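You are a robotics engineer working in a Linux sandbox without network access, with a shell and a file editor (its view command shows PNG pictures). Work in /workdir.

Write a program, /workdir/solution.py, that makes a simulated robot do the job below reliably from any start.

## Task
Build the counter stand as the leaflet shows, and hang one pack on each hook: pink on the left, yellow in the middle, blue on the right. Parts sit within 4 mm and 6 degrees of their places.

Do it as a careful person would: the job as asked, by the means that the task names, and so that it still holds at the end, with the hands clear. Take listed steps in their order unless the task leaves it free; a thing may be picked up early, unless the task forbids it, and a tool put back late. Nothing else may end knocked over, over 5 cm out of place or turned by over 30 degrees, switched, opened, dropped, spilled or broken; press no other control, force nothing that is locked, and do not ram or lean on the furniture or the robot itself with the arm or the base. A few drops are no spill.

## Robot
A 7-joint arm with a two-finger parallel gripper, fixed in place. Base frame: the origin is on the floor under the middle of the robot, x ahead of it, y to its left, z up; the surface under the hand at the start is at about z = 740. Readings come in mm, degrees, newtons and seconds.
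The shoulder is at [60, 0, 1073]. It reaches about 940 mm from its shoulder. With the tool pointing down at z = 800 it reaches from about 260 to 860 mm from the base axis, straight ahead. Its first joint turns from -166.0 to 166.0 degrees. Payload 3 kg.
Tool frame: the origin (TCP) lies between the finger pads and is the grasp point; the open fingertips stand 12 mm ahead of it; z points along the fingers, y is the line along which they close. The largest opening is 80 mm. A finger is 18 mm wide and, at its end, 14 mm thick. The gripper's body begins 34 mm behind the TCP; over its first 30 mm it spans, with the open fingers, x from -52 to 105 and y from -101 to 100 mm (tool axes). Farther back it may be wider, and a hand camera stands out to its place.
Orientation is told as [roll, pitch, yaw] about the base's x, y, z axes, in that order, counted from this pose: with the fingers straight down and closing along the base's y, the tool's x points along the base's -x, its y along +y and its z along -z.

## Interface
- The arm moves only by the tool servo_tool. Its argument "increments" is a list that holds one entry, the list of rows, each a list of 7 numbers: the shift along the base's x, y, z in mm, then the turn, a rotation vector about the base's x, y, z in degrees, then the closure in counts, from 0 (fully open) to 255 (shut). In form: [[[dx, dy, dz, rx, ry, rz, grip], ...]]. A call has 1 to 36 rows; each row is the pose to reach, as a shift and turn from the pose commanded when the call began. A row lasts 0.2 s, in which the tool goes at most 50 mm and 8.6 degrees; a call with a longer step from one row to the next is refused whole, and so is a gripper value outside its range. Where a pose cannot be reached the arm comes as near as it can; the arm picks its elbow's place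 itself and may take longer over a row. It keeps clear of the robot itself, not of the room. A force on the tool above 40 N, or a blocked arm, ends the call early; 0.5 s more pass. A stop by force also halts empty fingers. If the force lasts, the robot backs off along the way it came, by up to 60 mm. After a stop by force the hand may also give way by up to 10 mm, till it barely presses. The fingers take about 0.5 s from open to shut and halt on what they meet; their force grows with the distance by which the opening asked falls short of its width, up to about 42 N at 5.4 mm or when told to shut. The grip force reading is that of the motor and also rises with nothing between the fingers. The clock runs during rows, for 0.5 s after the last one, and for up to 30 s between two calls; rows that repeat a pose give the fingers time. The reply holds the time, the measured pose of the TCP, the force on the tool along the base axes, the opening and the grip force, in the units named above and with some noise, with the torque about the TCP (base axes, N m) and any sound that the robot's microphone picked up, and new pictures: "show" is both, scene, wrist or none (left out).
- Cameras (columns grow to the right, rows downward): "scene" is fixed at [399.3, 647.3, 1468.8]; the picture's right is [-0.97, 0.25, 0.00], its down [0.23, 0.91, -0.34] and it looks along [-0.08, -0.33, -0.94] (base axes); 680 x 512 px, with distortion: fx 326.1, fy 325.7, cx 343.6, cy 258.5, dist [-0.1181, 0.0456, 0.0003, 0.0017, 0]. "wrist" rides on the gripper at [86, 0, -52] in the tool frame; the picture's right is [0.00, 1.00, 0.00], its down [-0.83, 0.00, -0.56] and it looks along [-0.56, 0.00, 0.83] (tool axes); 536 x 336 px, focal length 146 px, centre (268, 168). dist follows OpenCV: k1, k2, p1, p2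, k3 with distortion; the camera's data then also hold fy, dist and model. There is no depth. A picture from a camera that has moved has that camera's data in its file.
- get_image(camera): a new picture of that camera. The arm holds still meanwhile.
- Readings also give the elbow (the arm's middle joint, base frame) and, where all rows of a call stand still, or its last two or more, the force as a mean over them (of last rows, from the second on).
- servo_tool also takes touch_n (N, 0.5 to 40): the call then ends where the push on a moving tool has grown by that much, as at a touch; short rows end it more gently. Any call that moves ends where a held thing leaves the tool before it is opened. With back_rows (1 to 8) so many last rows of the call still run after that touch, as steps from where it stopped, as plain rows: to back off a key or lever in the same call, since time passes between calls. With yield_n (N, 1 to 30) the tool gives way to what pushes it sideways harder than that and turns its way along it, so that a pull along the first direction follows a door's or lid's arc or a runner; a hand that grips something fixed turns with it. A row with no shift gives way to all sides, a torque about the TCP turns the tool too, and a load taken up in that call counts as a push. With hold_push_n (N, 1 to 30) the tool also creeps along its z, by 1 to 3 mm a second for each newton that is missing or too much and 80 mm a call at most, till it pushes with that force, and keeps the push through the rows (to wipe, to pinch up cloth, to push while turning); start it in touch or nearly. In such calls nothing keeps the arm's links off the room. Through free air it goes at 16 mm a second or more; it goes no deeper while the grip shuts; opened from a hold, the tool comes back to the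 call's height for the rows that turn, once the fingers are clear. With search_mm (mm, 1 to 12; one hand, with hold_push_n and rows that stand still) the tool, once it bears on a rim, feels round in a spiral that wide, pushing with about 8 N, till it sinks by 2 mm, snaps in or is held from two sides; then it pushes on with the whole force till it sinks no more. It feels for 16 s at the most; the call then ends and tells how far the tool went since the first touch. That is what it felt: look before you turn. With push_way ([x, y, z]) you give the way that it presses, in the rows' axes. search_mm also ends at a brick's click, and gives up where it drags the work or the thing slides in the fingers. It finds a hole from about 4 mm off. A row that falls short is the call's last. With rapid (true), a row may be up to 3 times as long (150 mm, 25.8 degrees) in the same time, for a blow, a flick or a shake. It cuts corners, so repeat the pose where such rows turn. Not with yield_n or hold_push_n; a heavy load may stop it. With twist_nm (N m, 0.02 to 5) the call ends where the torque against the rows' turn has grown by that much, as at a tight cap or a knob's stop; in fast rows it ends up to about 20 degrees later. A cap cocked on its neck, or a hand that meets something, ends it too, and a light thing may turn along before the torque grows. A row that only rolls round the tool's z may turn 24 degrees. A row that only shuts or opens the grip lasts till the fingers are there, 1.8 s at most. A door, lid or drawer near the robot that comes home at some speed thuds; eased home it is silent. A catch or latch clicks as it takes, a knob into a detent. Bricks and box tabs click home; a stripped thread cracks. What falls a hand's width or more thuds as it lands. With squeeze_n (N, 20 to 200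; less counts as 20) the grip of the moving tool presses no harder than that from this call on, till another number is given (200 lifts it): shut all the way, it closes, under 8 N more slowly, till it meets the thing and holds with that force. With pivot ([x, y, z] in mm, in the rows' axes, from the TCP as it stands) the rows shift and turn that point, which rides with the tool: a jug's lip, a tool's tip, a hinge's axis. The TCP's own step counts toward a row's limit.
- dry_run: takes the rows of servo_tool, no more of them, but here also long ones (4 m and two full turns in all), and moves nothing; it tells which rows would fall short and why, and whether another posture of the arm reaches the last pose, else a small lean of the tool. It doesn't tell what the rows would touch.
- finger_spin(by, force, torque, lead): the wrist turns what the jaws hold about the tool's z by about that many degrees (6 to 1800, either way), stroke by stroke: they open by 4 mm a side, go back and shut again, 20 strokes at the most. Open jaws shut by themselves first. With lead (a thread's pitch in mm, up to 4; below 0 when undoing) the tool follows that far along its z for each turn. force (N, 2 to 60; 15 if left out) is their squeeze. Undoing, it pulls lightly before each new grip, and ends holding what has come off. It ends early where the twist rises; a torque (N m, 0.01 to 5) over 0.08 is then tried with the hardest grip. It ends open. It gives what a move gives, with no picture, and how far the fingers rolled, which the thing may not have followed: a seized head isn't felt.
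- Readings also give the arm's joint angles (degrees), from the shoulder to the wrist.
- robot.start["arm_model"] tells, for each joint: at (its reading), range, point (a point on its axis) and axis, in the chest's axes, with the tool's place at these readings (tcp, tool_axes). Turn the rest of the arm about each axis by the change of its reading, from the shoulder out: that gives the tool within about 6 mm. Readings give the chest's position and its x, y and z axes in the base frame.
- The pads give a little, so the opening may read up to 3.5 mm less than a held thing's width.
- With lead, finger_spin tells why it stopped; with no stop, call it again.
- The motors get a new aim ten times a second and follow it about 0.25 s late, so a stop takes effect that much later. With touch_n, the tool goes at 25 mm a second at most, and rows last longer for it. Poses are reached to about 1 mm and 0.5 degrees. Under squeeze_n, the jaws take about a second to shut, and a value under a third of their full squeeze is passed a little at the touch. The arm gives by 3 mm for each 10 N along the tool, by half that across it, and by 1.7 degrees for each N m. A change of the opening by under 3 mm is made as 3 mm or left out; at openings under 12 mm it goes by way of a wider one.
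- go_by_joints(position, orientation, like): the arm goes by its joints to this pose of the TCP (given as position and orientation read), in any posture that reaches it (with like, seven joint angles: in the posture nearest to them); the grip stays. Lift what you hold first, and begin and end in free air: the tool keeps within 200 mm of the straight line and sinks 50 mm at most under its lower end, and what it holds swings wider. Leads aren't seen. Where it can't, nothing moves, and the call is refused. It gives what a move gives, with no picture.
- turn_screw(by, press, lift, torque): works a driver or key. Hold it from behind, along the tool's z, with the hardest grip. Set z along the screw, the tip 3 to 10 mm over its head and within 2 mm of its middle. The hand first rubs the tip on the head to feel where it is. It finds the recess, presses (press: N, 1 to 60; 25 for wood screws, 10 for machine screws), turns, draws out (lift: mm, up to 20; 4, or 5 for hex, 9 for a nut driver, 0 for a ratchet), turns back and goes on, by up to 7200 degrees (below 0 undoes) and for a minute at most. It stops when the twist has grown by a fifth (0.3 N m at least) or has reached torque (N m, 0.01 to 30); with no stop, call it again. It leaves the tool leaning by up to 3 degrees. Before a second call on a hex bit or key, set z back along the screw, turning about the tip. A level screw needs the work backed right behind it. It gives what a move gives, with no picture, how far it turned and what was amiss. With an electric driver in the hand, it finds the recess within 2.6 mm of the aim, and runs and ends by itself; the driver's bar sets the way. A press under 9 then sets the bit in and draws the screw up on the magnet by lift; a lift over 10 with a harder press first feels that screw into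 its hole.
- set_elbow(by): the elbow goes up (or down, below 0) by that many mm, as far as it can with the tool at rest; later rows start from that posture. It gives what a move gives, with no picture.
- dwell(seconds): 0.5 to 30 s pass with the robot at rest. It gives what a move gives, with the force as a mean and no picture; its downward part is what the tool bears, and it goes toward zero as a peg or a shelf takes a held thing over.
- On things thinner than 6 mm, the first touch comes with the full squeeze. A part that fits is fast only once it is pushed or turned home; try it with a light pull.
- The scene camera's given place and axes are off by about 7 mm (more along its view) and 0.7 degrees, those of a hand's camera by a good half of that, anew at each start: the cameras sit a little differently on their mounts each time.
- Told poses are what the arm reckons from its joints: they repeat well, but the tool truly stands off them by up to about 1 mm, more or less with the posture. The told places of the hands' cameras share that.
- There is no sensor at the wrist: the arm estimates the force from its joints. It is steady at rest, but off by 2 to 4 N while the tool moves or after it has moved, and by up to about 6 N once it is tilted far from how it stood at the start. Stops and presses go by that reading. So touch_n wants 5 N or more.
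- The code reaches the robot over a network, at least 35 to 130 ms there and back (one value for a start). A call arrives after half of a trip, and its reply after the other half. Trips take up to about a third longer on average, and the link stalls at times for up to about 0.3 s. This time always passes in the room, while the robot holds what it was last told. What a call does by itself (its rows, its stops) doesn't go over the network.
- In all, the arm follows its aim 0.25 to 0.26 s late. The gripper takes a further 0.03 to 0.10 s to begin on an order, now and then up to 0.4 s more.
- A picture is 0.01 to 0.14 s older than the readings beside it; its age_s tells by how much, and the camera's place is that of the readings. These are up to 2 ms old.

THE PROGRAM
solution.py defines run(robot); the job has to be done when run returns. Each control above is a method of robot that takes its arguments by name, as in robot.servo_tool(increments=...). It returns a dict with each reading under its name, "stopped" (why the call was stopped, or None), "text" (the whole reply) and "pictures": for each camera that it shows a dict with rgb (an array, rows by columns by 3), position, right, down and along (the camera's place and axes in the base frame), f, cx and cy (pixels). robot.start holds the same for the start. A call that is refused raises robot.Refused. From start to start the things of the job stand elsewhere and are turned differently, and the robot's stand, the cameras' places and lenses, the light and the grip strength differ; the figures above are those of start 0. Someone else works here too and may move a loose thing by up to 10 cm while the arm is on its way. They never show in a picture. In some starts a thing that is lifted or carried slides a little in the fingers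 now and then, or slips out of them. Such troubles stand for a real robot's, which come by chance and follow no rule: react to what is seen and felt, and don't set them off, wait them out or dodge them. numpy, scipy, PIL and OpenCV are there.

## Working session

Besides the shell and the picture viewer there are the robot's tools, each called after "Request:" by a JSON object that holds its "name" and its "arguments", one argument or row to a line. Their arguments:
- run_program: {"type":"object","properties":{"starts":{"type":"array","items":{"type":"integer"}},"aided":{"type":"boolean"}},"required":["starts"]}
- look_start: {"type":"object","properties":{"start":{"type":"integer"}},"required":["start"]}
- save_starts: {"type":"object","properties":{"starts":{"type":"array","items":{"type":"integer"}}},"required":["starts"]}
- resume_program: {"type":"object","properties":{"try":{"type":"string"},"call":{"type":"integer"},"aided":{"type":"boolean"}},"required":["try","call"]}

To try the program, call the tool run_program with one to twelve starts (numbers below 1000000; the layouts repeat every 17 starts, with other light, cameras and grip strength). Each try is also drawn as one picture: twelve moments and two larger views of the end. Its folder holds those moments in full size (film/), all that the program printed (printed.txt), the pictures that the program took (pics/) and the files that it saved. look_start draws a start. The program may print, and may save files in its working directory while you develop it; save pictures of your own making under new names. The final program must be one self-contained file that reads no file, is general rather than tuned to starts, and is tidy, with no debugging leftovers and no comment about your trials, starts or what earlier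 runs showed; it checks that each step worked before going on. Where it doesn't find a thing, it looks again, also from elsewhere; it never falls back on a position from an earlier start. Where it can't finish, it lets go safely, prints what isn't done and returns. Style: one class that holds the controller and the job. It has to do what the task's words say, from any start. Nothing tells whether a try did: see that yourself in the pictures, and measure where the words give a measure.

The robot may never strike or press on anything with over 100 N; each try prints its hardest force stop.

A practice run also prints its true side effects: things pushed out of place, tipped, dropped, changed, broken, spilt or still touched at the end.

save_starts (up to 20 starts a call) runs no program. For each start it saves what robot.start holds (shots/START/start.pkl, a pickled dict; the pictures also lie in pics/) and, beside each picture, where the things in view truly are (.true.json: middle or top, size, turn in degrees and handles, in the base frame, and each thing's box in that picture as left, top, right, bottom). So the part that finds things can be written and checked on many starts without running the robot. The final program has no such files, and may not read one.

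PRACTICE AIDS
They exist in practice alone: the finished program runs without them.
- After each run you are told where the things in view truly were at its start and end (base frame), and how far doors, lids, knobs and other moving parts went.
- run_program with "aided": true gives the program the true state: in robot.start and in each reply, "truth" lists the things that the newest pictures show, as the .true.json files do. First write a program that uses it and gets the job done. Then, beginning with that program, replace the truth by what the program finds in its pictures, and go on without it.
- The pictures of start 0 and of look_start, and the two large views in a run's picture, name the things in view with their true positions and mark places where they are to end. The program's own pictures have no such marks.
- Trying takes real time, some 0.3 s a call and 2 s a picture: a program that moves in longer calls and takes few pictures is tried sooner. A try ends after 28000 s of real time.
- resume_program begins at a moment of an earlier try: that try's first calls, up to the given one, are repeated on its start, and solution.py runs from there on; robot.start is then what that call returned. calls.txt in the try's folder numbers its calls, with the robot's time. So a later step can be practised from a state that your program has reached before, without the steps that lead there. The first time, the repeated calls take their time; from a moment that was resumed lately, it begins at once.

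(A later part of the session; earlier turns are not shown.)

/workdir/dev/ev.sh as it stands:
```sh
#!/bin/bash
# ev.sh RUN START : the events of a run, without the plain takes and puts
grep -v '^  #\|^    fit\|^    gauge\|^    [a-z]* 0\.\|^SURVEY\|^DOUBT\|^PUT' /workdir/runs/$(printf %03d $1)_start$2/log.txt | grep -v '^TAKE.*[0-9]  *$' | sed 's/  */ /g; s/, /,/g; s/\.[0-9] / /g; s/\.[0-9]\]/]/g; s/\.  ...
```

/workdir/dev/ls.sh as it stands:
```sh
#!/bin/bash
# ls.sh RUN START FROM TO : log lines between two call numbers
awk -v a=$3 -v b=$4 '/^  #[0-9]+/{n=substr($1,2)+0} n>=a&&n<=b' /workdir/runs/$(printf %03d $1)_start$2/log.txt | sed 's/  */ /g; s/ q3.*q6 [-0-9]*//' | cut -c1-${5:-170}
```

```bash
cd /workdir/dev; ./ev.sh 19 15 150 | grep -v '^ search\|^LOCATE' | head -60
```

```text
DROP strip [-125 5 75 1 -1 32]
MISHAP the strip slipped out of the fingers
FOUND strip 1.00 [-137 9 19 -139 -80 176]
TAKE strip [-137 9 19 139 80 -4] tool [-152 0 29 0 -6 -52] w 34 roll 0 cost 14 sink astray
SETDOWN strip [0 122 299 105 89 -164]
DROP strip [-97 73 340 160 85 118]
MISHAP the strip slipped out of the fingers
FOUND strip 1.00 [-134 180 21 -129 -79 -90]
TAKE strip [-134 180 21 129 79 89] tool [-160 122 24 0 -8 50] w 34 roll 0 cost 16 sink astray
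SETDOWN strip [18 -140 299 -44 -90 43]
FOUND strip 1.18 [17 -139 299 -164 -89 164]
TAKE strip [17 -139 299 164 89 -15] tool [-13 -109 299 90 0 -89] w 3 roll 0 cost 0 astray
DROP hook [-63 -84 164 0 0 0]
MISHAP the hook slipped out of the fingers
FOUND hook 0.78 [-28 -91 34 179 -30 -175]
DRAG hook [-28 -91 34 179 -30 -175] tool [-35 -91 55 0 45 180] by [-39 22] strain 10 cost 11.6
FOUND hook 0.91 [-28 -92 33 180 -30 -175]
DRAG hook [-28 -92 33 180 -30 -175] tool [-35 -92 56 0 45 180] by [-40 69] strain 12 cost 16.8
NOWAY [32 -90 161 0 -19 -179] [52 -58 151 0 20 30]
NOWAY [32 -90 161 0 -19 -179] [-150 0 400 0 0 0]
FOUND hook 0.89 [-26 -92 33 -179 -29 -175]
DRAG hook [-26 -92 33 -179 -29 -175] tool [-32 -92 56 0 45 180] by [22 39] strain 13 cost 15.9
FOUND hook 0.78 [0 -83 31 179 -43 179]
DRAG hook [0 -83 31 179 -43 179] tool [34 -84 31 0 -15 180] by [20 0] strain 13 cost 9.1
NOWAY [70 -84 83 0 -14 -179] [42 -182 219 0 -20 90]
NOWAY [70 -84 83 0 -14 -179] [-150 0 400 0 0 0]
MISHAP the arm was stopped on its way
FOUND hook 0.95 [0 -83 32 179 -43 179]
DRAG hook [0 -83 32 179 -43 179] tool [34 -83 31 0 -15 180] by [22 39] strain 9 cost 19.8
FOUND hook 0.96 [-1 -82 31 -179 -43 -179]
DRAG hook [-1 -82 31 -179 -43 -179] tool [33 -82 31 0 -15 180] by [17 10] strain 9 cost 3.5
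FOUND hook 0.95 [-1 -82 32 -179 -43 -179]
DRAG hook [-1 -82 32 -179 -43 -179] tool [32 -82 32 0 -15 180] by [22 39] strain 9 cost 12.8
FOUND hook 0.94 [-1 -81 32 -179 -43 -179]
DRAG hook [-1 -81 32 -179 -43 -179] tool [32 -81 31 0 -15 180] by [20 0] strain 9 cost 23.6
NOWAY [69 -81 83 0 -15 -180] [40 -181 219 0 -20 90]
NOWAY [69 -81 83 0 -15 -180] [-150 0 400 0 0 0]
MISHAP the arm was stopped on its way
FOUND hook 0.95 [-1 -81 31 -179 -43 -179]
DRAG hook [-1 -81 31 -179 -43 -179] tool [33 -81 31 0 -15 180] by [22 39] strain 9 cost 33.1
FOUND hook 0.92 [-1 -81 31 -179 -43 -179]
DRAG hook [-1 -81 31 -179 -43 -179] tool [33 -80 31 0 -15 180] by [20 0] strain 9 cost 44.7
NOWAY [69 -80 86 0 -15 -179] [40 -179 219 0 -20 90]
NOWAY [69 -80 86 0 -15 -179] [-150 0 400 0 0 0]
MISHAP the arm was stopped on its way
FOUND hook 0.95 [-1 -81 32 -179 -43 -179]
MISHAP the bar is no longer in its place
SETDOWN hook [-180 10 17 0 0 -30]
FOUND bar 0.73 [-14 0 114 -3 1 -178]
FOUND hook 1.01 [-179 9 16 0 0 -29]
MISHAP the bar did not go into its place
SETDOWN bar [-240 -170 0 0 0 180]
FOUND bar 0.87 [-238 -170 0 0 1 -179]
TAKE bar [-238 -170 0 0 -1 0] tool [-239 -148 23 -1 0 90] w 8 roll 0 cost 6 astray
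MISHAP the bar did not go into its place
SETDOWN bar [-240 -170 0 0 0 180]
FOUND bar 0.88 [-239 -168 -1 0 1 -179]
TAKE bar [-239 -168 -1 0 -1 0] tool [-240 -146 23 -1 0 90] w 8 roll 0 cost 6 astray
MISHAP the bar did not go into its place
SETDOWN bar [-240 -170 0 0 0 180]
```

```bash
cd /workdir/dev; ./ls.sh 19 13 255 300 150; cat st.py lib.py srch.py
```

```text
 #255 photo
 #256 570s move [-130.2 129.4 345.1 -0.2 0. 39.8] F [0.7, -0.6, 0.0] op 0.0
 #257 photo
 #258 573s move [-149.9 390.4 344.8 -0. 0.2 -0. ] F [0.6, -0.6, 0.4] op 0.0
 #259 photo
 #260 576s move [-90.3 69.8 280.2 -0.1 -8. 0.1] F [0.7, 0.3, 1.0] op 0.0
 #261 photo
 #262 578s move [-89.6 -70.1 279.6 -0. -8. 0.1] F [-0.9, -0.1, -0.9] op 0.0
 #263 photo
 fit upright 0.91 [ -0.1 140. 14.2 0.1 -0.1 0. ] moved [-0.1 0. -0.1 0.1 -0.1 0. ] | truth-est [ 0.8 0.3 -1.4] tilt 0
 fit upright 0.94 [ -0.3 -140.1 14.3 -0.1 -0.2 0.4] moved [-0.3 -0.1 -0. -0.1 -0.2 0.4] | truth-est [ 1.3 -0. -1.4] tilt 0
TAKE bar [-179.7 10.6 -1. -0.1 0.2 -0. ] tool [-179.6 32.6 23.5 0.2 0.1 90. ] w 8.0 roll 0 cost 4.1 astray
 #264 584s move [-179.8 32.5 75.8 0.2 -0.2 90. ] F [0.6, 1.2, 1.0] op 24.0
 #265 photo
DOUBT bar [-179.7 10.6 -1. -0.1 0.2 -0. ]
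 fit bar 0.20 [-179.7 10.6 -1. -0.1 0.2 -0. ] moved [0. 0. 0. 0. 0. 0.] | truth-est [5.7 2.3 0. ] tilt 0
MISHAP the bar is no longer where it was
LOCATE bar from call 266
 #266 590s move [-82.8 10.4 226.9 0.4 -20. 179.9] F [0.1, 0.8, -1.1] op 24.0
 #267 photo
 #268 594s move [-179.3 -86.5 227.7 -0.2 -20. 90.1] F [1.4, 0.3, -0.4] op 24.0
 #269 photo
 #270 598s move [-197.3 11.1 246.6 -0.2 -0.1 -0.1] F [-0.2, 0.5, 1.5] op 24.0
 #271 photo
 search bar 3 0.79 [-175, 12, 21, 180, 0, 0] | truth-est [ 1. 0.5 -0.4] tilt 0 0.30 [-220, 70, 146, -122, 1, 145] 
 #272 606s move [-146.2 12.4 168.8 5.5 -16.5 157.8] F [0.3, -0.1, 0.2] op 24.0
 #273 608s move [-144.8 12.3 147.4 0.4 -20. 179.7] F [0.3, 1.2, 0.7] op 24.0
 #274 photo
 #275 612s move [-174.9 -19.6 147.9 -0.1 -20. 90.1] F [1.0, 0.6, -0.3] op 24.0
 #276 photo
 #277 616s move [-157.2 13.1 149.3 0.3 -0.2 0.3] F [-0.1, -1.3, 0.4] op 24.0
 #278 photo
 #279 621s move [-174.7 -4.6 149.8 -0.3 0.3 -90.2] F [0.4, 1.2, 0.7] op 24.0
 #280 photo
 search bar 4 0.75 [-175, 13, 21, 180, 0, 0] | truth-est [ 1. 0.3 -0.1] tilt 0 0.26 [-168, 5, 84, -135, -51, 142] 
FOUND bar 0.75 [-175. 12.7 21.2 179.9 0.2 0.3]
 #281 628s move [-170.3 -330.6 344.7 0.1 -0.1 0.2] F [-0.5, 0.0, 0.0] op 24.0
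 #282 photo
 #283 630s move [-150. -109.4 345.5 -0. -0.1 -39.9] F [0.3, -0.8, 1.4] op 24.0
 #284 photo
 #285 634s move [-129.9 130. 344.9 -0.1 0.2 39.6] F [-0.1, -1.6, -0.6] op 24.0
 #286 photo
 #287 637s move [-149.8 389.9 345. -0. -0.3 0.1] F [-0.7, -0.4, 0.6] op 24.0
 #288 photo
 #289 640s move [-90.2 69.7 279.9 -0. -7.7 0.2] F [0.5, -1.1, -0.1] op 24.0
 #290 photo
 #291 642s move [-90. -70.6 280.5 -0. -8. 0.1] F [1.1, -1.1, -0.3] op 24.0
 #292 photo
 fit upright 0.94 [ -0.2 140.1 14.3 0.1 -0.1 -0. ] moved [-0.2 0.1 -0. 0.1 -0.1 -0. ] | truth-est [ 0.9 0.3 -1.4] tilt 0
 fit upright 0.93 [ -0.1 -140. 14.3 -0.1 -0.2 0.3] moved [-0.1 -0. -0. -0.1 -0.2 0.3] | truth-est [ 1.2 -0.1 -1.4] tilt 0
TAKE bar [-175. 12.7 21.2 179.9 0.2 0.3] tool [-175.6 126.3 19.5 0.2 22.1 90.4] w 7.999999999999992 roll 0 cost 20.0 astray
 #293 655s move [-176.1 146.5 67.3 -0. 22. 90. ] F [-1.9, -0.6, 1.0] op 24.0
 #294 photo
 fit bar 0.80 [-174.9 12.7 21.2 -179.9 -0.3 -179.7] moved [ 0.1 0. 0. 0. 0.1 -0. ] | truth-est [ 0.9 0.3 -0.1] tilt 0
 #295 656s feel [-174.5 141.2 57. 0.4 22.2 90.6] F [-0.7, -0.3, 2.1] op 24.0
 #296 660s feel [-175.5 126.8 19.4 0.4 22.2 90.6] F [0.0, -0.5, 1.4] op 24.0
 #297 662s move [-175.6 126.7 19.3 0.4 22.2 90.6] F [-0.5, -0.6, 1.5] op 7.5
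 #298 664s feel [-175.5 126.5 71.3 0.4 22. 90.2] F [0.7, 0.8, 0.6] op 7.5
SETDOWN bar [ 4.4 148.3 302.8 -165.3 -89.9 -134.7]
 #299 670s move [-95.2 203.9 342.4 89.8 -0.1 172. ] F [-1.0, 1.1, 1.2] op 7.5
 #300 photo
 gauge bar 0.83 slide [-0.1 -0.3 -1.1] [-0. -0.7 0.1] | truth-est [ 0.6 0.2 -0.9] tilt 89 
"""state(run,start,call): builder restored at the latest snapshot; views(b,a,z): photos between calls"""
from gd import *
def state(run,start,call):
    S=pickle.load(open('/workdir/runs/%03d_start%d/states.pkl'%(run,start),'rb')); b=Off(tape(run,start))
    restore(b,S[max(k for k in S if isinstance(k,int) and k<=call)]); return b
def views(b,a,z): return [b.at(n) for n in b.photos if a<=n<=z]
def crops(b,vs,things,centre,half=70,k=3):
    out=[]
    for v in vs:
        im=draw(b,v,things,k,False) if things!='dark' else lib.big((b._colours(v)[things][...,None]*np.ones(3)*255).astype(np.uint8),k); u=(b._project(v,np.array(centre,float))[0]*k).astype(int); h=half*k
        im=np.pad(im,((h,h),(h,h),(0,0))); u=np.clip(u,0,[im.shape[1]-2*h-1,im.shape[0]-2*h-1]) if b._project(v,np.array(centre,float))[1] else np.zeros(2,int)
        out.append(im[u[1]:u[1]+2*h,u[0]:u[0]+2*h][::-1,::-1])
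    return out
import pickle, json, cv2, numpy as np
def load_start(i): return pickle.load(open(f'/workdir/shots/{i}/start.pkl','rb'))
def load_pic(path):
    c=json.load(open(path.replace('.png','.json')))
    c={k:(np.array(v,float) if isinstance(v,list) else v) for k,v in c.items()}
    c['rgb']=cv2.imread(path)[:,:,::-1].copy()
    return c
def K(c): return np.array([[c['f'],0,c['cx']],[0,c.get('fy',c['f']),c['cy']],[0,0,1.]])
def Rc(c): return np.array([c['right'],c['down'],c['along']],float)
def proj(c,P):
    P=np.asarray(P,float); q=(P-c['position'])@Rc(c).T
    x=q[...,0]/q[...,2]; y=q[...,1]/q[...,2]
    if 'dist' in c:
        k1,k2,p1,p2,k3=c['dist']; r2=x*x+y*y; g=1+k1*r2+k2*r2*r2+k3*r2**3
        x,y=x*g+2*p1*x*y+p2*(r2+2*x*x), y*g+p1*(r2+2*y*y)+2*p2*x*y
    return np.stack([c['f']*x+c['cx'],c.get('fy',c['f'])*y+c['cy']],-1)
def ray(c,uv):
    uv=np.asarray(uv,float).reshape(-1,1,2)
    n=cv2.undistortPoints(uv,K(c),np.array(c.get('dist',np.zeros(5)),float)).reshape(-1,2)
    d=np.c_[n,np.ones(len(n))]@Rc(c)
    return d/np.linalg.norm(d,axis=1,keepdims=True)
def onz(c,uv,z):
    d=ray(c,uv); return c['position']+d*((z-c['position'][2])/d[:,2])[:,None]
def onplane(c,uv,axis,v):
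    d=ray(c,uv); return c['position']+d*((v-c['position'][axis])/d[:,axis])[:,None]
def tri(obs):
    A=np.zeros((3,3));b=np.zeros(3)
    for c,uv in obs:
        d=ray(c,uv)[0];M=np.eye(3)-np.outer(d,d);A+=M;b+=M@c['position']
    return np.linalg.solve(A,b)
def ortho(c,o,ex,ey,w,h,s=1.0,interp=cv2.INTER_CUBIC):
    u,v=np.meshgrid(np.arange(int(w*s))/s,np.arange(int(h*s))/s)
    P=np.asarray(o,float)+u[...,None]*np.asarray(ex,float)+v[...,None]*np.asarray(ey,float)
    uv=proj(c,P).astype(np.float32)
    return cv2.remap(c['rgb'],uv[...,0],uv[...,1],interp)
def save(name,im): cv2.imwrite('/workdir/v/'+name+'.png',np.ascontiguousarray(im[:,:,::-1]))
def big(im,k): return cv2.resize(im,None,fx=k,fy=k,interpolation=cv2.INTER_CUBIC)
def grid(ims,n):
    ims=list(ims)
    while len(ims)%n: ims.append(np.zeros_like(ims[0]))
    return np.vstack([np.hstack(ims[i:i+n]) for i in range(0,len(ims),n)])
def shot(run,n):
    import glob
    d=glob.glob(f'/workdir/runs/{run:03d}_*')[0]
    return pickle.load(open(f'{d}/shot{n:03d}.pkl','rb'))
def W(run,n): return shot(run,n)['pictures']['wrist']
def bright(im,g=0.7): return (255*np.clip(im/200.,0,1)**g).astype(np.uint8)
def lab(im,t):
    im=np.ascontiguousarray(im); cv2.putText(im,str(t),(5,22),0,0.8,(255,255,0),2); return im
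def crop(c,x,y,w,h,k,flip=True):
    im=c['rgb'][::-1,::-1] if flip else c['rgb']
    im=np.pad(im,((200,200),(200,200),(0,0)))
    return big(bright(im[y+200:y+h+200,x+200:x+w+200]),k)
def survey(i):
    import glob
    return pickle.load(open(glob.glob(f'/workdir/runs/*_start{i}/survey.pkl')[0],'rb'))
SURV=[0,1,2,3,4,5,6,7,8,9,10,12,13,14,15,16]
"""re-runs every logged search of some runs offline"""
from st import *
import warnings; warnings.simplefilter('ignore')
def searches(run,start):
    L=open('/workdir/runs/%03d_start%d/log.txt'%(run,start)).read().split('\n'); ph=[]; key=None
    for l in L:
        m=re.match(r'  #(\d+) photo',l)
        if m: ph.append(int(m.group(1)))
        if l.startswith('LOCATE'): key=int(l.split()[-1])
        if l.startswith('    search'):
            w=l.split(); yield key,w[1],ph[-int(w[2]):],(nums(l[l.index(w[2]+' ')+2:].split('|')[0])[:7] if len(w)>3 else None)
def truth_of(b,n,th):
    c=transform(b.frame@th.pose,th.shape.middle[None])[0]
    T=sorted(b.t[n][2].get('truth',[]),key=lambda t:norm(t['centre']-c))[:1]
    return ' '.join('| err %s tilt %s'%((t['centre']-c)@b.frame[:3,:3],t['tilt']) for t in T if norm(t['centre']-c)<60)
if __name__=='__main__':
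  only=[a for a in sys.argv[1:] if ':' not in a]
  for a in sys.argv[1:]:
    if ':' not in a: continue
    run,start=map(int,a.split(':')); prev=None
    for key,name,ph,old in searches(run,start):
        if only and name not in only or len(ph)<4 and 'far' not in only: prev=old; continue
        b=state(run,start,key); vs=[b.at(n) for n in ph]; t=time.time()
        lost=next(x for x in b.things if not x.sure and x.name==name)
        f=b._find_fallen(name,vs,pose(*prev[1:]) if len(ph)==4 and prev else lost.pose,[b._goal(p) for p in b._open() if p.name==name]); prev=old
        print(a,ph[0],name,'old',old and '%.2f %s'%(old[0],[int(x) for x in old[1:]]),'new',*['%.2f %s %s'%(x.score,show(x.pose).round().astype(int).tolist(),truth_of(b,ph[-1],x)) for x in f[:1]],'2nd %.2f'%f[1].score if len(f)>1 else '','%.0fs'%(time.time()-t),flush=True)
```

```bash
cd /workdir/dev; ./ev.sh 19 2 150 | grep -v '^ search\|^LOCATE' | head -50; echo; ./ev.sh 19 16 150 | grep -v '^ search\|^LOCATE' | head -50
```

```text
DROP pink [-131 -399 239 0 0 0]
MISHAP the pink slipped out of the fingers
FOUND pink 0.78 [-132 -400 18 0 -41 0]
FOUND yellow 0 [-189 -399 8 0 -3 0]
TAKE pink [-132 -400 18 0 -41 0] tool [-150 -400 62 0 49 0] w 64 roll 0 cost 21 sink astray
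SETDOWN pink [32 -122 305 88 -89 -58]
FOUND pink 1.15 [31 -122 306 160 -89 -130]
TAKE pink [31 -122 306 -160 89 49] tool [-37 -187 305 90 0 -60] w 2 roll 0 cost 9 astray
TAKE yellow [-189 -399 8 0 -3 0] tool [-194 -421 100 3 0 -90] w 2 roll 0 cost 9 astray
DROP hook [-41 -384 168 0 -1 0]
MISHAP the hook slipped out of the fingers
FOUND hook 0.81 [-40 -385 17 0 0 1]
TAKE hook [-40 -385 17 0 0 1] tool [-41 -385 38 0 -21 1] w 17 roll 0 cost 21 astray
DROP blue [-90 -84 176 0 0 0]
MISHAP the blue slipped out of the fingers
FOUND blue 0.94 [-66 -196 7 -75 -87 177]
DRAG blue [-66 -196 7 75 87 -2] tool [-57 -239 30 0 30 -60] by [-10 -17] strain 45 cost 2.3
FOUND blue 0.95 [-71 -207 7 -80 -87 -176]
DRAG blue [-71 -207 7 80 87 3] tool [-62 -250 29 0 30 -60] by [0 -80] strain 45 cost 4.5
FOUND blue 0.95 [-72 -226 7 72 87 -4]
DRAG blue [-72 -226 7 72 87 -4] tool [-58 -290 23 0 15 -60] by [0 -130] strain 45 cost 0.4
FOUND blue 0.96 [-76 -264 7 74 88 0]
DRAG blue [-76 -264 7 74 88 0] tool [-64 -308 27 0 0 120] by [0 -130] strain 45 cost 4.0
FOUND blue 0.93 [-75 -295 7 72 88 0]
DRAG blue [-75 -295 7 72 88 0] tool [-61 -339 27 0 0 90] by [0 -130] strain 7 cost 6.1
FOUND blue 0.94 [-74 -302 7 72 88 0]
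DRAG blue [-74 -302 7 72 88 0] tool [-60 -346 27 0 0 -90] by [0 -130] strain 7 cost 18.1
FOUND blue 0.96 [-75 -352 7 70 87 0]
DRAG blue [-75 -352 7 70 87 0] tool [-60 -395 27 0 0 -90] by [-22 -39] strain 15 cost 22.7
FOUND blue 1.13 [-76 -356 7 63 87 -5]
DRAG blue [-76 -356 7 63 87 -5] tool [-60 -399 26 0 0 -60] by [0 -80] strain 7 cost 33.3
FOUND blue 0.95 [-75 -362 7 -63 -88 174]
DRAG blue [-75 -362 7 63 88 -5] tool [-59 -404 27 0 0 120] by [-22 39] strain 40 cost 9.3
FOUND blue 0.94 [-84 -336 6 55 89 -17]
DRAG blue [-84 -336 6 55 89 -17] tool [-71 -380 25 0 0 120] by [0 80] strain 45 cost 10.9
FOUND blue 0.96 [-82 -314 7 -124 89 161]
DRAG blue [-82 -314 7 124 -89 -18] tool [-70 -358 26 0 0 120] by [0 -130] strain 7 cost 40.2
FOUND blue 0.96 [-82 -319 6 -125 89 160]
DRAG blue [-82 -319 6 125 -89 -20] tool [-70 -363 25 0 0 90] by [0 -130] strain 7 cost 49.4
FOUND blue 0.96 [-82 -340 6 17 89 -57]
DRAG blue [-82 -340 6 17 89 -57] tool [-64 -408 19 0 0 120] by [0 130] strain 45 cost 19.0
FOUND blue 0.94 [-83 -208 6 27 89 -48]
DRAG blue [-83 -208 6 27 89 -48] tool [-67 -275 23 0 30 -60] by [-10 17] strain 45 cost 26.6
FOUND blue 0.97 [-87 -196 8 -111 87 172]
DRAG blue [-87 -196 8 111 -87 -7] tool [-72 -263 23 0 30 -60] by [0 20] strain 45 cost 31.4
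FOUND blue 0.98 [-84 -184 7 126 -89 -24]
DRAG blue [-84 -184 7 126 -89 -24] tool [-71 -252 22 0 30 -60] by [0 -130] strain 45 cost 37.8
FOUND blue 0.93 [-79 -205 6 27 -89 71]
DRAG blue [-79 -205 6 27 -89 71] tool [-74 -248 28 0 30 -60] by [0 -45] strain 45 cost 34.8
FOUND blue 0.98 [-79 -244 6 -96 89 -179]

MISHAP the fingers met something on their way to the bar
FOUND bar 0.96 [0 203 0 0 0 92]
DROP upright [19 -194 107 0 0 0]
MISHAP the upright slipped out of the fingers
MISHAP the arm was stopped on its way
FOUND upright 0.71 [49 -178 9 90 0 66]
TAKE upright [49 -178 9 90 0 66] tool [179 -234 21 0 -21 -23] w 16 roll 0 cost 19 astray
SETDOWN upright [123 68 307 89 0 -120]
DROP upright [49 -179 107 90 0 66]
MISHAP the upright slipped out of the fingers
FOUND upright 0.71 [56 -163 9 90 0 60]
TAKE upright [56 -163 9 90 0 60] tool [178 -233 21 0 -21 -29] w 16 roll 0 cost 20 astray
SETDOWN upright [123 68 307 89 0 -120]
FOUND upright 0.87 [123 67 307 89 0 -120]
TAKE upright [123 67 307 89 0 -120] tool [-104 200 308 89 0 -145] w 20 roll 0 cost 0 astray
DROP strip [-135 357 96 0 -10 94]
MISHAP the strip slipped out of the fingers
FOUND strip 0.84 [-141 371 8 0 -64 84]
DRAG strip [-141 371 8 0 -64 84] tool [-142 361 32 0 15 -90] by [-39 -22] strain 12 cost 1.2
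FOUND strip 0.91 [-163 374 9 0 -65 84]
DRAG strip [-163 374 9 0 -65 84] tool [-165 360 33 0 30 -90] by [-45 0] strain 12 cost 7.9
FOUND strip 0.96 [-197 376 9 0 -72 89]
TAKE strip [-197 376 9 0 -72 89] tool [-307 360 25 -1 0 0] w 34 roll 0 cost 18 sink astray
SETDOWN strip [0 122 299 63 89 153]
FOUND strip 1.10 [0 120 299 -174 86 -84]
TAKE strip [0 120 299 -174 86 -84] tool [30 151 297 93 0 -180] w 3 roll 0 cost 0 astray
TAKE bar [0 203 0 0 0 -87] tool [54 206 23 0 0 2] w 8 roll 17 cost 14 astray
MISHAP the fingers met something on their way to the bar
FOUND bar 0.94 [0 202 0 0 1 92]
TAKE bar [0 202 0 0 -1 -87] tool [-55 200 17 1 0 -177] w 8 roll 0 cost 15 astray
DROP hook [-64 -85 164 0 0 0]
MISHAP the hook slipped out of the fingers
FOUND hook 0.80 [-16 -114 33 179 -29 -154]
DROP hook [-164 -147 164 0 0 0]
MISHAP the hook slipped out of the fingers
FOUND hook 0.67 [-165 -186 12 74 -1 -5]
DRAG hook [-165 -186 12 74 -1 -5] tool [-206 -167 25 0 45 180] by [0 80] strain 8 cost -3.4
FOUND hook 0.80 [-163 -160 16 0 0 -1]
TAKE hook [-163 -160 16 0 0 -1] tool [-163 -160 30 0 0 -91] w 15 roll 0 cost 1 astray
MISHAP no hook can be taken
FOUND hook 0.91 [-16 -114 33 179 -29 -154]
MISHAP no hook can be taken
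FOUND hook 0.91 [-16 -114 33 179 -29 -154]
MISHAP no hook can be taken
FOUND hook 0.91 [-16 -114 33 -179 -29 -154]
MISHAP no hook can be taken
FOUND hook 0.92 [-16 -114 33 179 -29 -154]
MISHAP no hook can be taken
FOUND hook 0.92 [-15 -114 33 179 -29 -154]
DROP header [-76 386 43 0 -1 90]
```

```bash
cd /workdir/dev; grep -A8 '^DRAG' /workdir/runs/019_start15/log.txt | grep -v 'photo\|DOUBT\|LOCATE\|^--' | sed 's/  */ /g; s/ q3.*q6 [-0-9]*//' | cut -c1-230 | head -36
```

```text
DRAG hook [ -28.7 -91.5 34.1 179.2 -30.5 -175.4] tool [-35.5 -91.8 55.8 0. 45. 180. ] by [-39. 22.5] strain 10 cost 11.6
 #232 542s move [ -84.2 -91.6 121.8 12.6 43.8 -159.5] F [-0.2, -1.4, 1.3] op 0.0
 #233 543s move [ -72.8 -91.6 93. 0.2 45.2 -179.6] F [-0.7, -1.3, 0.7] op 0.0
 #234 546s feel [-45.4 -91.6 65.7 -0.2 44.9 179.9] F [-0.8, -0.3, -0.2] op 0.0
 #235 550s feel [-40.4 -92.4 56.4 -0.3 45. 179.8] F [-0.9, -1.7, 0.3] op 0.0 stopped in row 16: the force on the tool changed by as much as was asked; the commanded pose now lies on the row's line, as far along as the tool got
 #236 552s feel [-77.7 -70.4 39.9 -0.2 45. 179.9] F [3.8, 0.7, 5.3] op 0.0
 #237 555s feel [-115.9 -69.7 73.8 -0.2 45. 179.9] F [0.3, -0.4, -1.5] op 0.0
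DRAG hook [ -28.3 -92. 33.4 180. -30.1 -175.4] tool [-35. -92.3 56. 0. 45. 180. ] by [-40. 69.3] strain 12 cost 16.8
 #252 595s move [-71.4 -92.9 92.5 -0.2 44.9 179.7] F [0.3, 0.1, 0.1] op 0.0
 #253 598s feel [-45.6 -92.2 67.1 -0.3 44.9 179.7] F [0.0, -1.2, 0.6] op 0.0
 #254 602s feel [-39.3 -92.5 55. -0.3 44.9 179.7] F [0.9, -0.7, 1.1] op 0.0 stopped in row 18: the force on the tool changed by as much as was asked; the commanded pose now lies on the row's line, as far along as the tool got
 #255 606s feel [ -75.1 -25.7 34.4 0. 44.8 -179.8] F [12.3, 1.0, 7.4] op 0.0
 #256 607s feel [ -82.6 -22.2 44. 0.1 45. -179.8] F [1.9, 0.8, 4.2] op 0.0 stopped in row 3: the force on the tool changed by as much as was asked; the commanded pose now lies on the row's line, as far along as the tool got
 #257 613s move [-46.6 -5.3 238.6 0. 0.1 -90. ] F [-1.0, -0.8, 0.8] op 0.0
DRAG hook [ -26.3 -92.1 33.7 -179.7 -29.6 -175.8] tool [-32.9 -92.5 56.3 0. 45. 180. ] by [22.5 39. ] strain 13 cost 15.9
 #274 676s move [ -69.3 -92.6 93.2 0. 45.1 -179.9] F [1.2, -0.6, 1.1] op 0.0
 #275 678s feel [ -44. -92.9 66.3 0. 45.1 -180. ] F [-0.4, -0.9, -0.1] op 0.0
 #276 682s feel [ -37.2 -92.1 55.7 -0.1 45.2 -180. ] F [-0.4, 0.3, 1.9] op 0.0 stopped in row 17: the force on the tool changed by as much as was asked; the commanded pose now lies on the row's line, as far along as the tool got
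 #277 685s feel [-14.9 -53.1 41.7 -0.5 45.1 179.5] F [2.3, -0.7, 0.2] op 0.0
 #278 688s feel [-52.4 -53.3 78.2 -0.5 45.1 179.5] F [-0.7, -0.4, -0.8] op 0.0
 #279 695s move [ 14.7 -32.3 240.1 0.2 -0.1 -89.9] F [0.5, -1.9, 1.8] op 0.0
DRAG hook [ 0.3 -83.7 31.8 179.7 -43.3 179.8] tool [ 34.6 -84. 31.7 0. -15. 180. ] by [20. 0.] strain 13 cost 9.1
 #295 735s move [-16.9 -84.3 274.7 6.7 13.2 73. ] F [-0.1, -1.5, 0.6] op 0.0
 #296 740s move [ 48. -83.3 82.3 0.1 -15.2 179.7] F [-0.4, -0.9, 1.6] op 0.0
 #297 742s feel [ 38.4 -84.7 46.2 -0.1 -14.7 179.8] F [0.5, -0.7, 1.7] op 0.0
 #298 745s feel [ 38. -84.3 41.4 -0.1 -14.8 179.8] F [-0.6, -1.0, 2.1] op 0.0 stopped in row 11: the force on the tool changed by as much as was asked; the commanded pose now lies on the row's line, as far along as the tool got
 #299 747s feel [ 57.8 -83.8 33.1 -0.1 -14.8 -179.7] F [0.0, -0.6, 2.3] op 0.0
 #300 750s feel [ 70.4 -84.5 83.7 -0.1 -14.7 -179.7] F [0.0, -1.3, -0.5] op 0.0
DRAG hook [ -0.2 -83.3 32.1 179.9 -43.5 179.7] tool [ 34. -83.6 31.9 0. -15. 180. ] by [22.5 39. ] strain 9 cost 19.8
 #329 826s move [ 19.9 -80.6 299.2 2.2 -10. 158.3] F [1.3, -1.1, 0.9] op 0.0
 #330 828s move [ 46.8 -82.9 82.6 -0.2 -15.2 -179.9] F [1.2, -0.6, 0.9] op 0.0
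 #331 831s feel [ 38.6 -83.6 46.1 0.3 -15. -180. ] F [0.7, -0.7, 1.4] op 0.0
 #332 834s feel [ 38.2 -83.8 40.3 0.3 -15.1 -180. ] F [0.2, -1.0, 2.5] op 0.0 stopped in row 13: the force on the tool changed by as much as was asked; the commanded pose now lies on the row's line, as far along as the tool got
 #333 837s feel [ 59.6 -44.8 24.4 0.3 -15. -180. ] F [-0.1, -1.7, 1.5] op 0.0
 #334 839s feel [ 73.3 -44.9 74.3 0.3 -15. -180. ] F [-1.2, -1.0, -1.0] op 0.0
DRAG hook [ -1.1 -82.9 31.9 -179.8 -43.6 -179.5] tool [ 33.1 -82.4 31.6 0. -15. 180. ] by [17.3 10. ] strain 9 cost 3.5
```

```bash
cd /workdir/dev; grep -A6 '^DRAG' /workdir/runs/019_start2/log.txt | grep -v 'photo\|DOUBT\|LOCATE\|^--' | sed 's/  */ /g; s/ q3.*q6 [-0-9]*//' | cut -c1-230 | head -36
```

```text
DRAG blue [ -66. -196.2 7.7 75.4 87.7 -2.1] tool [ -57.2 -239. 30.1 0. 30. -60. ] by [-10. -17.3] strain 45 cost 2.3
 #409 895s move [ -44.4 -261.8 75.2 -0.5 30.2 -60.4] F [-0.4, 0.0, 0.7] op 0.0
 #410 896s set_elbow [ -44.3 -261.7 75.5 -0.5 30.1 -60.4] F [-0.5, 0.0, 0.7] op 0.0 out of reach, approached as far as the arm can: row 1
 #411 898s feel [ -53.3 -245.7 43.1 0.1 30.3 -60.1] F [0.1, 0.5, 0.5] op 0.0
 #412 902s feel [ -55.9 -242. 30.1 0.2 30. -59.7] F [0.2, 0.3, 1.5] op 0.0 stopped in row 19: the force on the tool changed by as much as was asked; the commanded pose now lies on the row's line, as far along as the tool got
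 #413 904s feel [ -64.3 -259.2 29.6 0.4 29.9 -59.5] F [2.2, 5.0, 5.8] op 0.0
DRAG blue [ -71.8 -207.3 7.6 80.9 87.8 3.4] tool [ -62.8 -250.2 29.7 0. 30. -60. ] by [ -0. -80.] strain 45 cost 4.5
 #430 952s move [ -49.9 -272.6 74.5 0. 30.1 -60.1] F [-0.7, 0.4, 1.5] op 0.0
 #431 954s feel [ -58.8 -256.7 43.5 0. 30. -60.1] F [-0.3, 0.5, 0.8] op 0.0
 #432 958s feel [ -60.9 -252.9 29.9 0. 30. -60.1] F [0.5, -0.1, 1.8] op 0.0 stopped in row 19: the force on the tool changed by as much as was asked; the commanded pose now lies on the row's line, as far along as the tool got
 #433 961s feel [ -60.1 -307.4 25.9 0.1 29.4 -60. ] F [-0.1, 1.7, 1.5] op 0.0 stopped in row 13: the force on the tool changed by as much as was asked; the commanded pose now lies on the row's line, as far along as the tool got
 #434 964s feel [ -48.1 -329.4 71. 0.1 29.7 -60. ] F [-0.4, 0.7, -1.5] op 0.0
DRAG blue [ -72.4 -226.6 7.5 72.1 87.8 -4.5] tool [ -58.9 -290.3 23.2 0. 15. -60. ] by [ -0. -130.] strain 45 cost 0.4
 #451 1010s move [ -52.4 -301.7 73.8 0.2 15.2 -60. ] F [0.6, 0.4, 0.2] op 0.0
 #452 1011s set_elbow [ -52.4 -301.7 73.7 0.1 15.1 -60.1] F [0.5, 0.4, 0.4] op 0.0 out of reach, approached as far as the arm can: row 1
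 #453 1013s feel [ -57. -293.7 37.7 0.1 15.1 -60.1] F [0.3, 0.7, 1.3] op 0.0
 #454 1017s feel [ -57.8 -291.8 26.3 0.2 15.1 -60.1] F [-0.8, 1.2, 2.4] op 0.0 stopped in row 16: the force on the tool changed by as much as was asked; the commanded pose now lies on the row's line, as far along as the tool got
 #455 1022s feel [ -57.3 -391.1 13.8 -0.2 15.1 -60.1] F [-1.8, -0.5, -0.5] op 0.0 stopped in row 22: the force on the tool changed by as much as was asked; the commanded pose now lies on the row's line, as far along as the tool go
DRAG blue [ -76.1 -264.8 7.6 74.8 88.2 0.1] tool [ -64.1 -308.7 27. 0. 0. 120. ] by [ -0. -130.] strain 45 cost 4.0
 #471 1075s move [ -64.4 -308.3 110.7 -0.6 5.4 72. ] F [-0.8, -0.1, 0.9] op 0.0
 #472 1077s move [ -63.5 -308.9 79.3 -0.1 0. 119.8] F [-2.4, 0.1, 2.5] op 0.0
 #473 1078s set_elbow [ -63.4 -308.7 79.4 -0.1 0. 119.7] F [-2.4, -0.8, 2.0] op 0.0 out of reach, approached as far as the arm can: row 1
 #474 1081s feel [ -64.3 -308.9 42.3 0.2 0.1 120.1] F [-2.0, -1.1, -0.4] op 0.0
 #475 1085s feel [ -64.3 -308.3 27.3 0.2 0.1 120.1] F [-0.2, 0.4, 1.7] op 0.0 stopped in row 19: the force on the tool changed by as much as was asked; the commanded pose now lies on the row's line, as far along as the tool got
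DRAG blue [ -75.2 -295.8 7.7 72.2 88.1 -0.1] tool [ -61.4 -339.1 27.1 0. 0. 90. ] by [ -0. -130.] strain 7 cost 6.1
 #495 1134s move [ -61.4 -339.1 79.2 -0. 0.1 89.8] F [-2.2, 1.7, 1.1] op 0.0
 #496 1136s feel [ -61.1 -338.9 42.1 -0. 0.1 89.9] F [-2.1, -0.2, 1.7] op 0.0
 #497 1141s feel [ -61.4 -339.1 27.2 -0. 0.1 89.9] F [-2.7, 1.0, 1.7] op 0.0 stopped in row 20: the force on the tool changed by as much as was asked; the commanded pose now lies on the row's line, as far along as the tool got
 #498 1142s feel [ -61.5 -351.8 27.4 -0.2 -0.1 89.9] F [-1.6, 0.8, 0.2] op 0.0 stopped in row 4: the force on the tool passed its limit at 40 N (the readings are from after the stop); the commanded pose is now the measured one
 #499 1145s feel [ -61.3 -351.4 79. -0.2 -0.1 89.9] F [-1.5, 0.2, -1.3] op 0.0
DRAG blue [ -74.6 -302.8 7.5 72.6 88. 0.7] tool [ -60.5 -346.1 27. 0. 0. -90. ] by [ -0. -130.] strain 7 cost 18.1
 #517 1192s move [ -60.9 -346.2 98.4 3.7 5.8 -9.1] F [-1.9, 0.5, -0.2] op 0.0
 #518 1196s move [ -60.5 -345.2 78.1 -0.1 0.1 -89.7] F [-1.4, 0.4, 0.7] op 0.0
 #519 1197s set_elbow [ -60.1 -345. 78.5 -0.1 -0. -89.6] F [-1.0, 0.5, 0.0] op 0.0 out of reach, approached as far as the arm can: row 1
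 #520 1199s feel [ -61.1 -346.7 42.3 0. 0.1 -90.2] F [0.0, 0.3, 1.1] op 0.0
 #521 1204s feel [ -60.2 -346.5 27.3 0.2 -0. -90.2] F [-0.5, -0.5, 2.3] op 0.0 stopped in row 20: the force on the tool changed by as much as was asked; the commanded pose now lies on the row's line, as far along as the tool got
```

```bash
cd /workdir/runs; ls | tr '\n' ' '; echo; for d in 0{09,10,11,12,13,14,15,16,17,18,19}_*; do f=$d/log.txt; [ -f $f ] || continue; awk -v d=$d '/^DROP/{forced=1} /^TAKE/{forced=0; tk=$2} /^  #/{prev2=prev; prev=$0} /MISHAP.*slipped/{ if(!forced){want=1; split(prev,a,"["); split(a[2],b,"]"); where=b[1]; split(prev,c," "); kind=c[3]}; forced=0} /^FOUND|^NOTFOUND/{if(want){print d, kind, "tool[" where "]", $0; want=0}}' $f; done | sed 's/  */ /g; s/\.[0-9] / /g; s/\.[0-9]\]/]/g; s/\. / /g' | cut -c1-140
```

```text
002_start14 003_start4 004_start4 005_start4 006_start4 007_start4 008_start1 008_start18 009_start0 009_start1 009_start2 009_start3 009_start4 009_start5 009_start6 009_start7 009_start8 010_start10 010_start12 010_start13 010_start14 010_start15 010_start16 010_start9 012_start0 012_start4 012_start9 013_start1 013_start10 013_start11 013_start12 013_start13 013_start14 013_start2 013_start3 013_start5 013_start6 013_start7 013_start8 014_start1 014_start13 014_start14 014_start5 014_start6 014_start7 014_start8 015_start13 015_start14 015_start2 015_start5 015_start6 015_start7 015_start8 015_start9 016_start0 016_start1 016_start10 016_start11 016_start12 016_start15 016_start16 016_start2 016_start3 016_start4 016_start5 016_start7 017_start0 018_start0 018_start10 018_start11 018_start12 018_start3 018_start4 019_start1 019_start13 019_start15 019_start16 019_start2 019_start7 
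014_start13 move tool[-165 -84 177 0 -19 -90] FOUND hook 0.69 [-128 -79 21 -0 -6 89]
014_start13 move tool[-164 37 179 -0 -19 89] FOUND hook 0.74 [-152 -107 6 91 0 -81]
014_start6 feel tool[ -90 -242 99 -0 24 -107] FOUND blue 0.81 [ -78 -178 -0 -0 50 -89]
014_start8 move tool[ 0 139 351 0 0 90] FOUND strip 0.92 [ 84 154 18 112 -82 -78]
015_start13 move tool[-165 72 136 0 0 -75] FOUND strip 0.97 [-141 79 1 -177 -89 -167]
015_start13 move tool[-99 -30 240 0 0 89] FOUND strip 0.56 [-105 1 36 -178 -42 0]
015_start13 move tool[ -74 -264 225 -2 12 89] FOUND hook 0.70 [-123 -323 23 89 59 -2 ]
015_start13 move tool[ -87 -278 179 0 -22 16] FOUND hook 0.67 [ -95 -296 12 172 30 77]
015_start13 feel tool[ -11 -424 93 1 -0 -90] FOUND hook 0.79 [ -11 -424 39 -0 -1 0]
015_start6 feel tool[-76 252 73 -0 0 178] FOUND bar 0.87 [ -77 268 17 -179 82 90]
015_start6 feel tool[-120 257 63 3 0 0] FOUND bar 0.88 [-80 270 18 178 -79 -88]
015_start6 feel tool[-148 257 52 -4 -0 -179] FOUND bar 0.87 [-81 270 19 178 -78 -87]
015_start9 move tool[-211 203 151 -1 -0 178] FOUND bar 0.79 [-165 198 3 2 68 -91]
015_start9 move tool[-164 -227 269 0 0 -89] FOUND pink 0.93 [-143 -246 32 -178 69 -178]
016_start0 feel tool[ 4 57 312 3 -11 98] FOUND header 0.98 [ 29 30 16 -179 77 -179]
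016_start3 move tool[ 5 140 359 0 21 0] FOUND blue 0.96 [-164 -167 2 -0 70 1]
016_start5 move tool[ 6 101 337 0 -24 -0] FOUND upright 0.82 [ 18 58 21 138 86 145]
016_start5 move tool[-144 -64 180 0 0 90] FOUND blue 0.95 [-171 -40 6 149 89 -30]
016_start5 move tool[-164 -0 356 -0 0 90] FOUND blue 0.93 [-133 83 14 91 -68 176 ]
018_start0 move tool[-115 -98 300 -0 -6 90] FOUND hook 0.66 [ -84 -232 18 179 -0 -178]
019_start13 move tool[-99 -29 86 0 -0 89] FOUND strip 0.89 [-99 0 16 -0 -0 -0]
019_start13 feel tool[-194 18 106 0 -21 30] FOUND hook 0.83 [-194 22 6 -45 89 167]
019_start13 feel tool[-59 -80 109 -2 68 177] FOUND hook 0.65 [ 88 -142 8 90 -1 132]
019_start13 move tool[-164 -26 158 8 -18 90] FOUND hook 0.77 [-146 -98 8 89 -0 67]
019_start13 move tool[-210 10 141 0 -5 179] FOUND hook 0.85 [-176 8 16 -0 0 89]
019_start13 move tool[-165 31 180 1 -3 148] FOUND hook 0.80 [-156 -11 7 -90 0 -70]
019_start13 move tool[-31 4 193 -0 4 69] FOUND hook 0.75 [-22 34 21 -90 0 -22]
019_start7 move tool[ 1 128 335 -0 -24 -0] FOUND upright 0.81 [-23 171 27 169 85 2]
```

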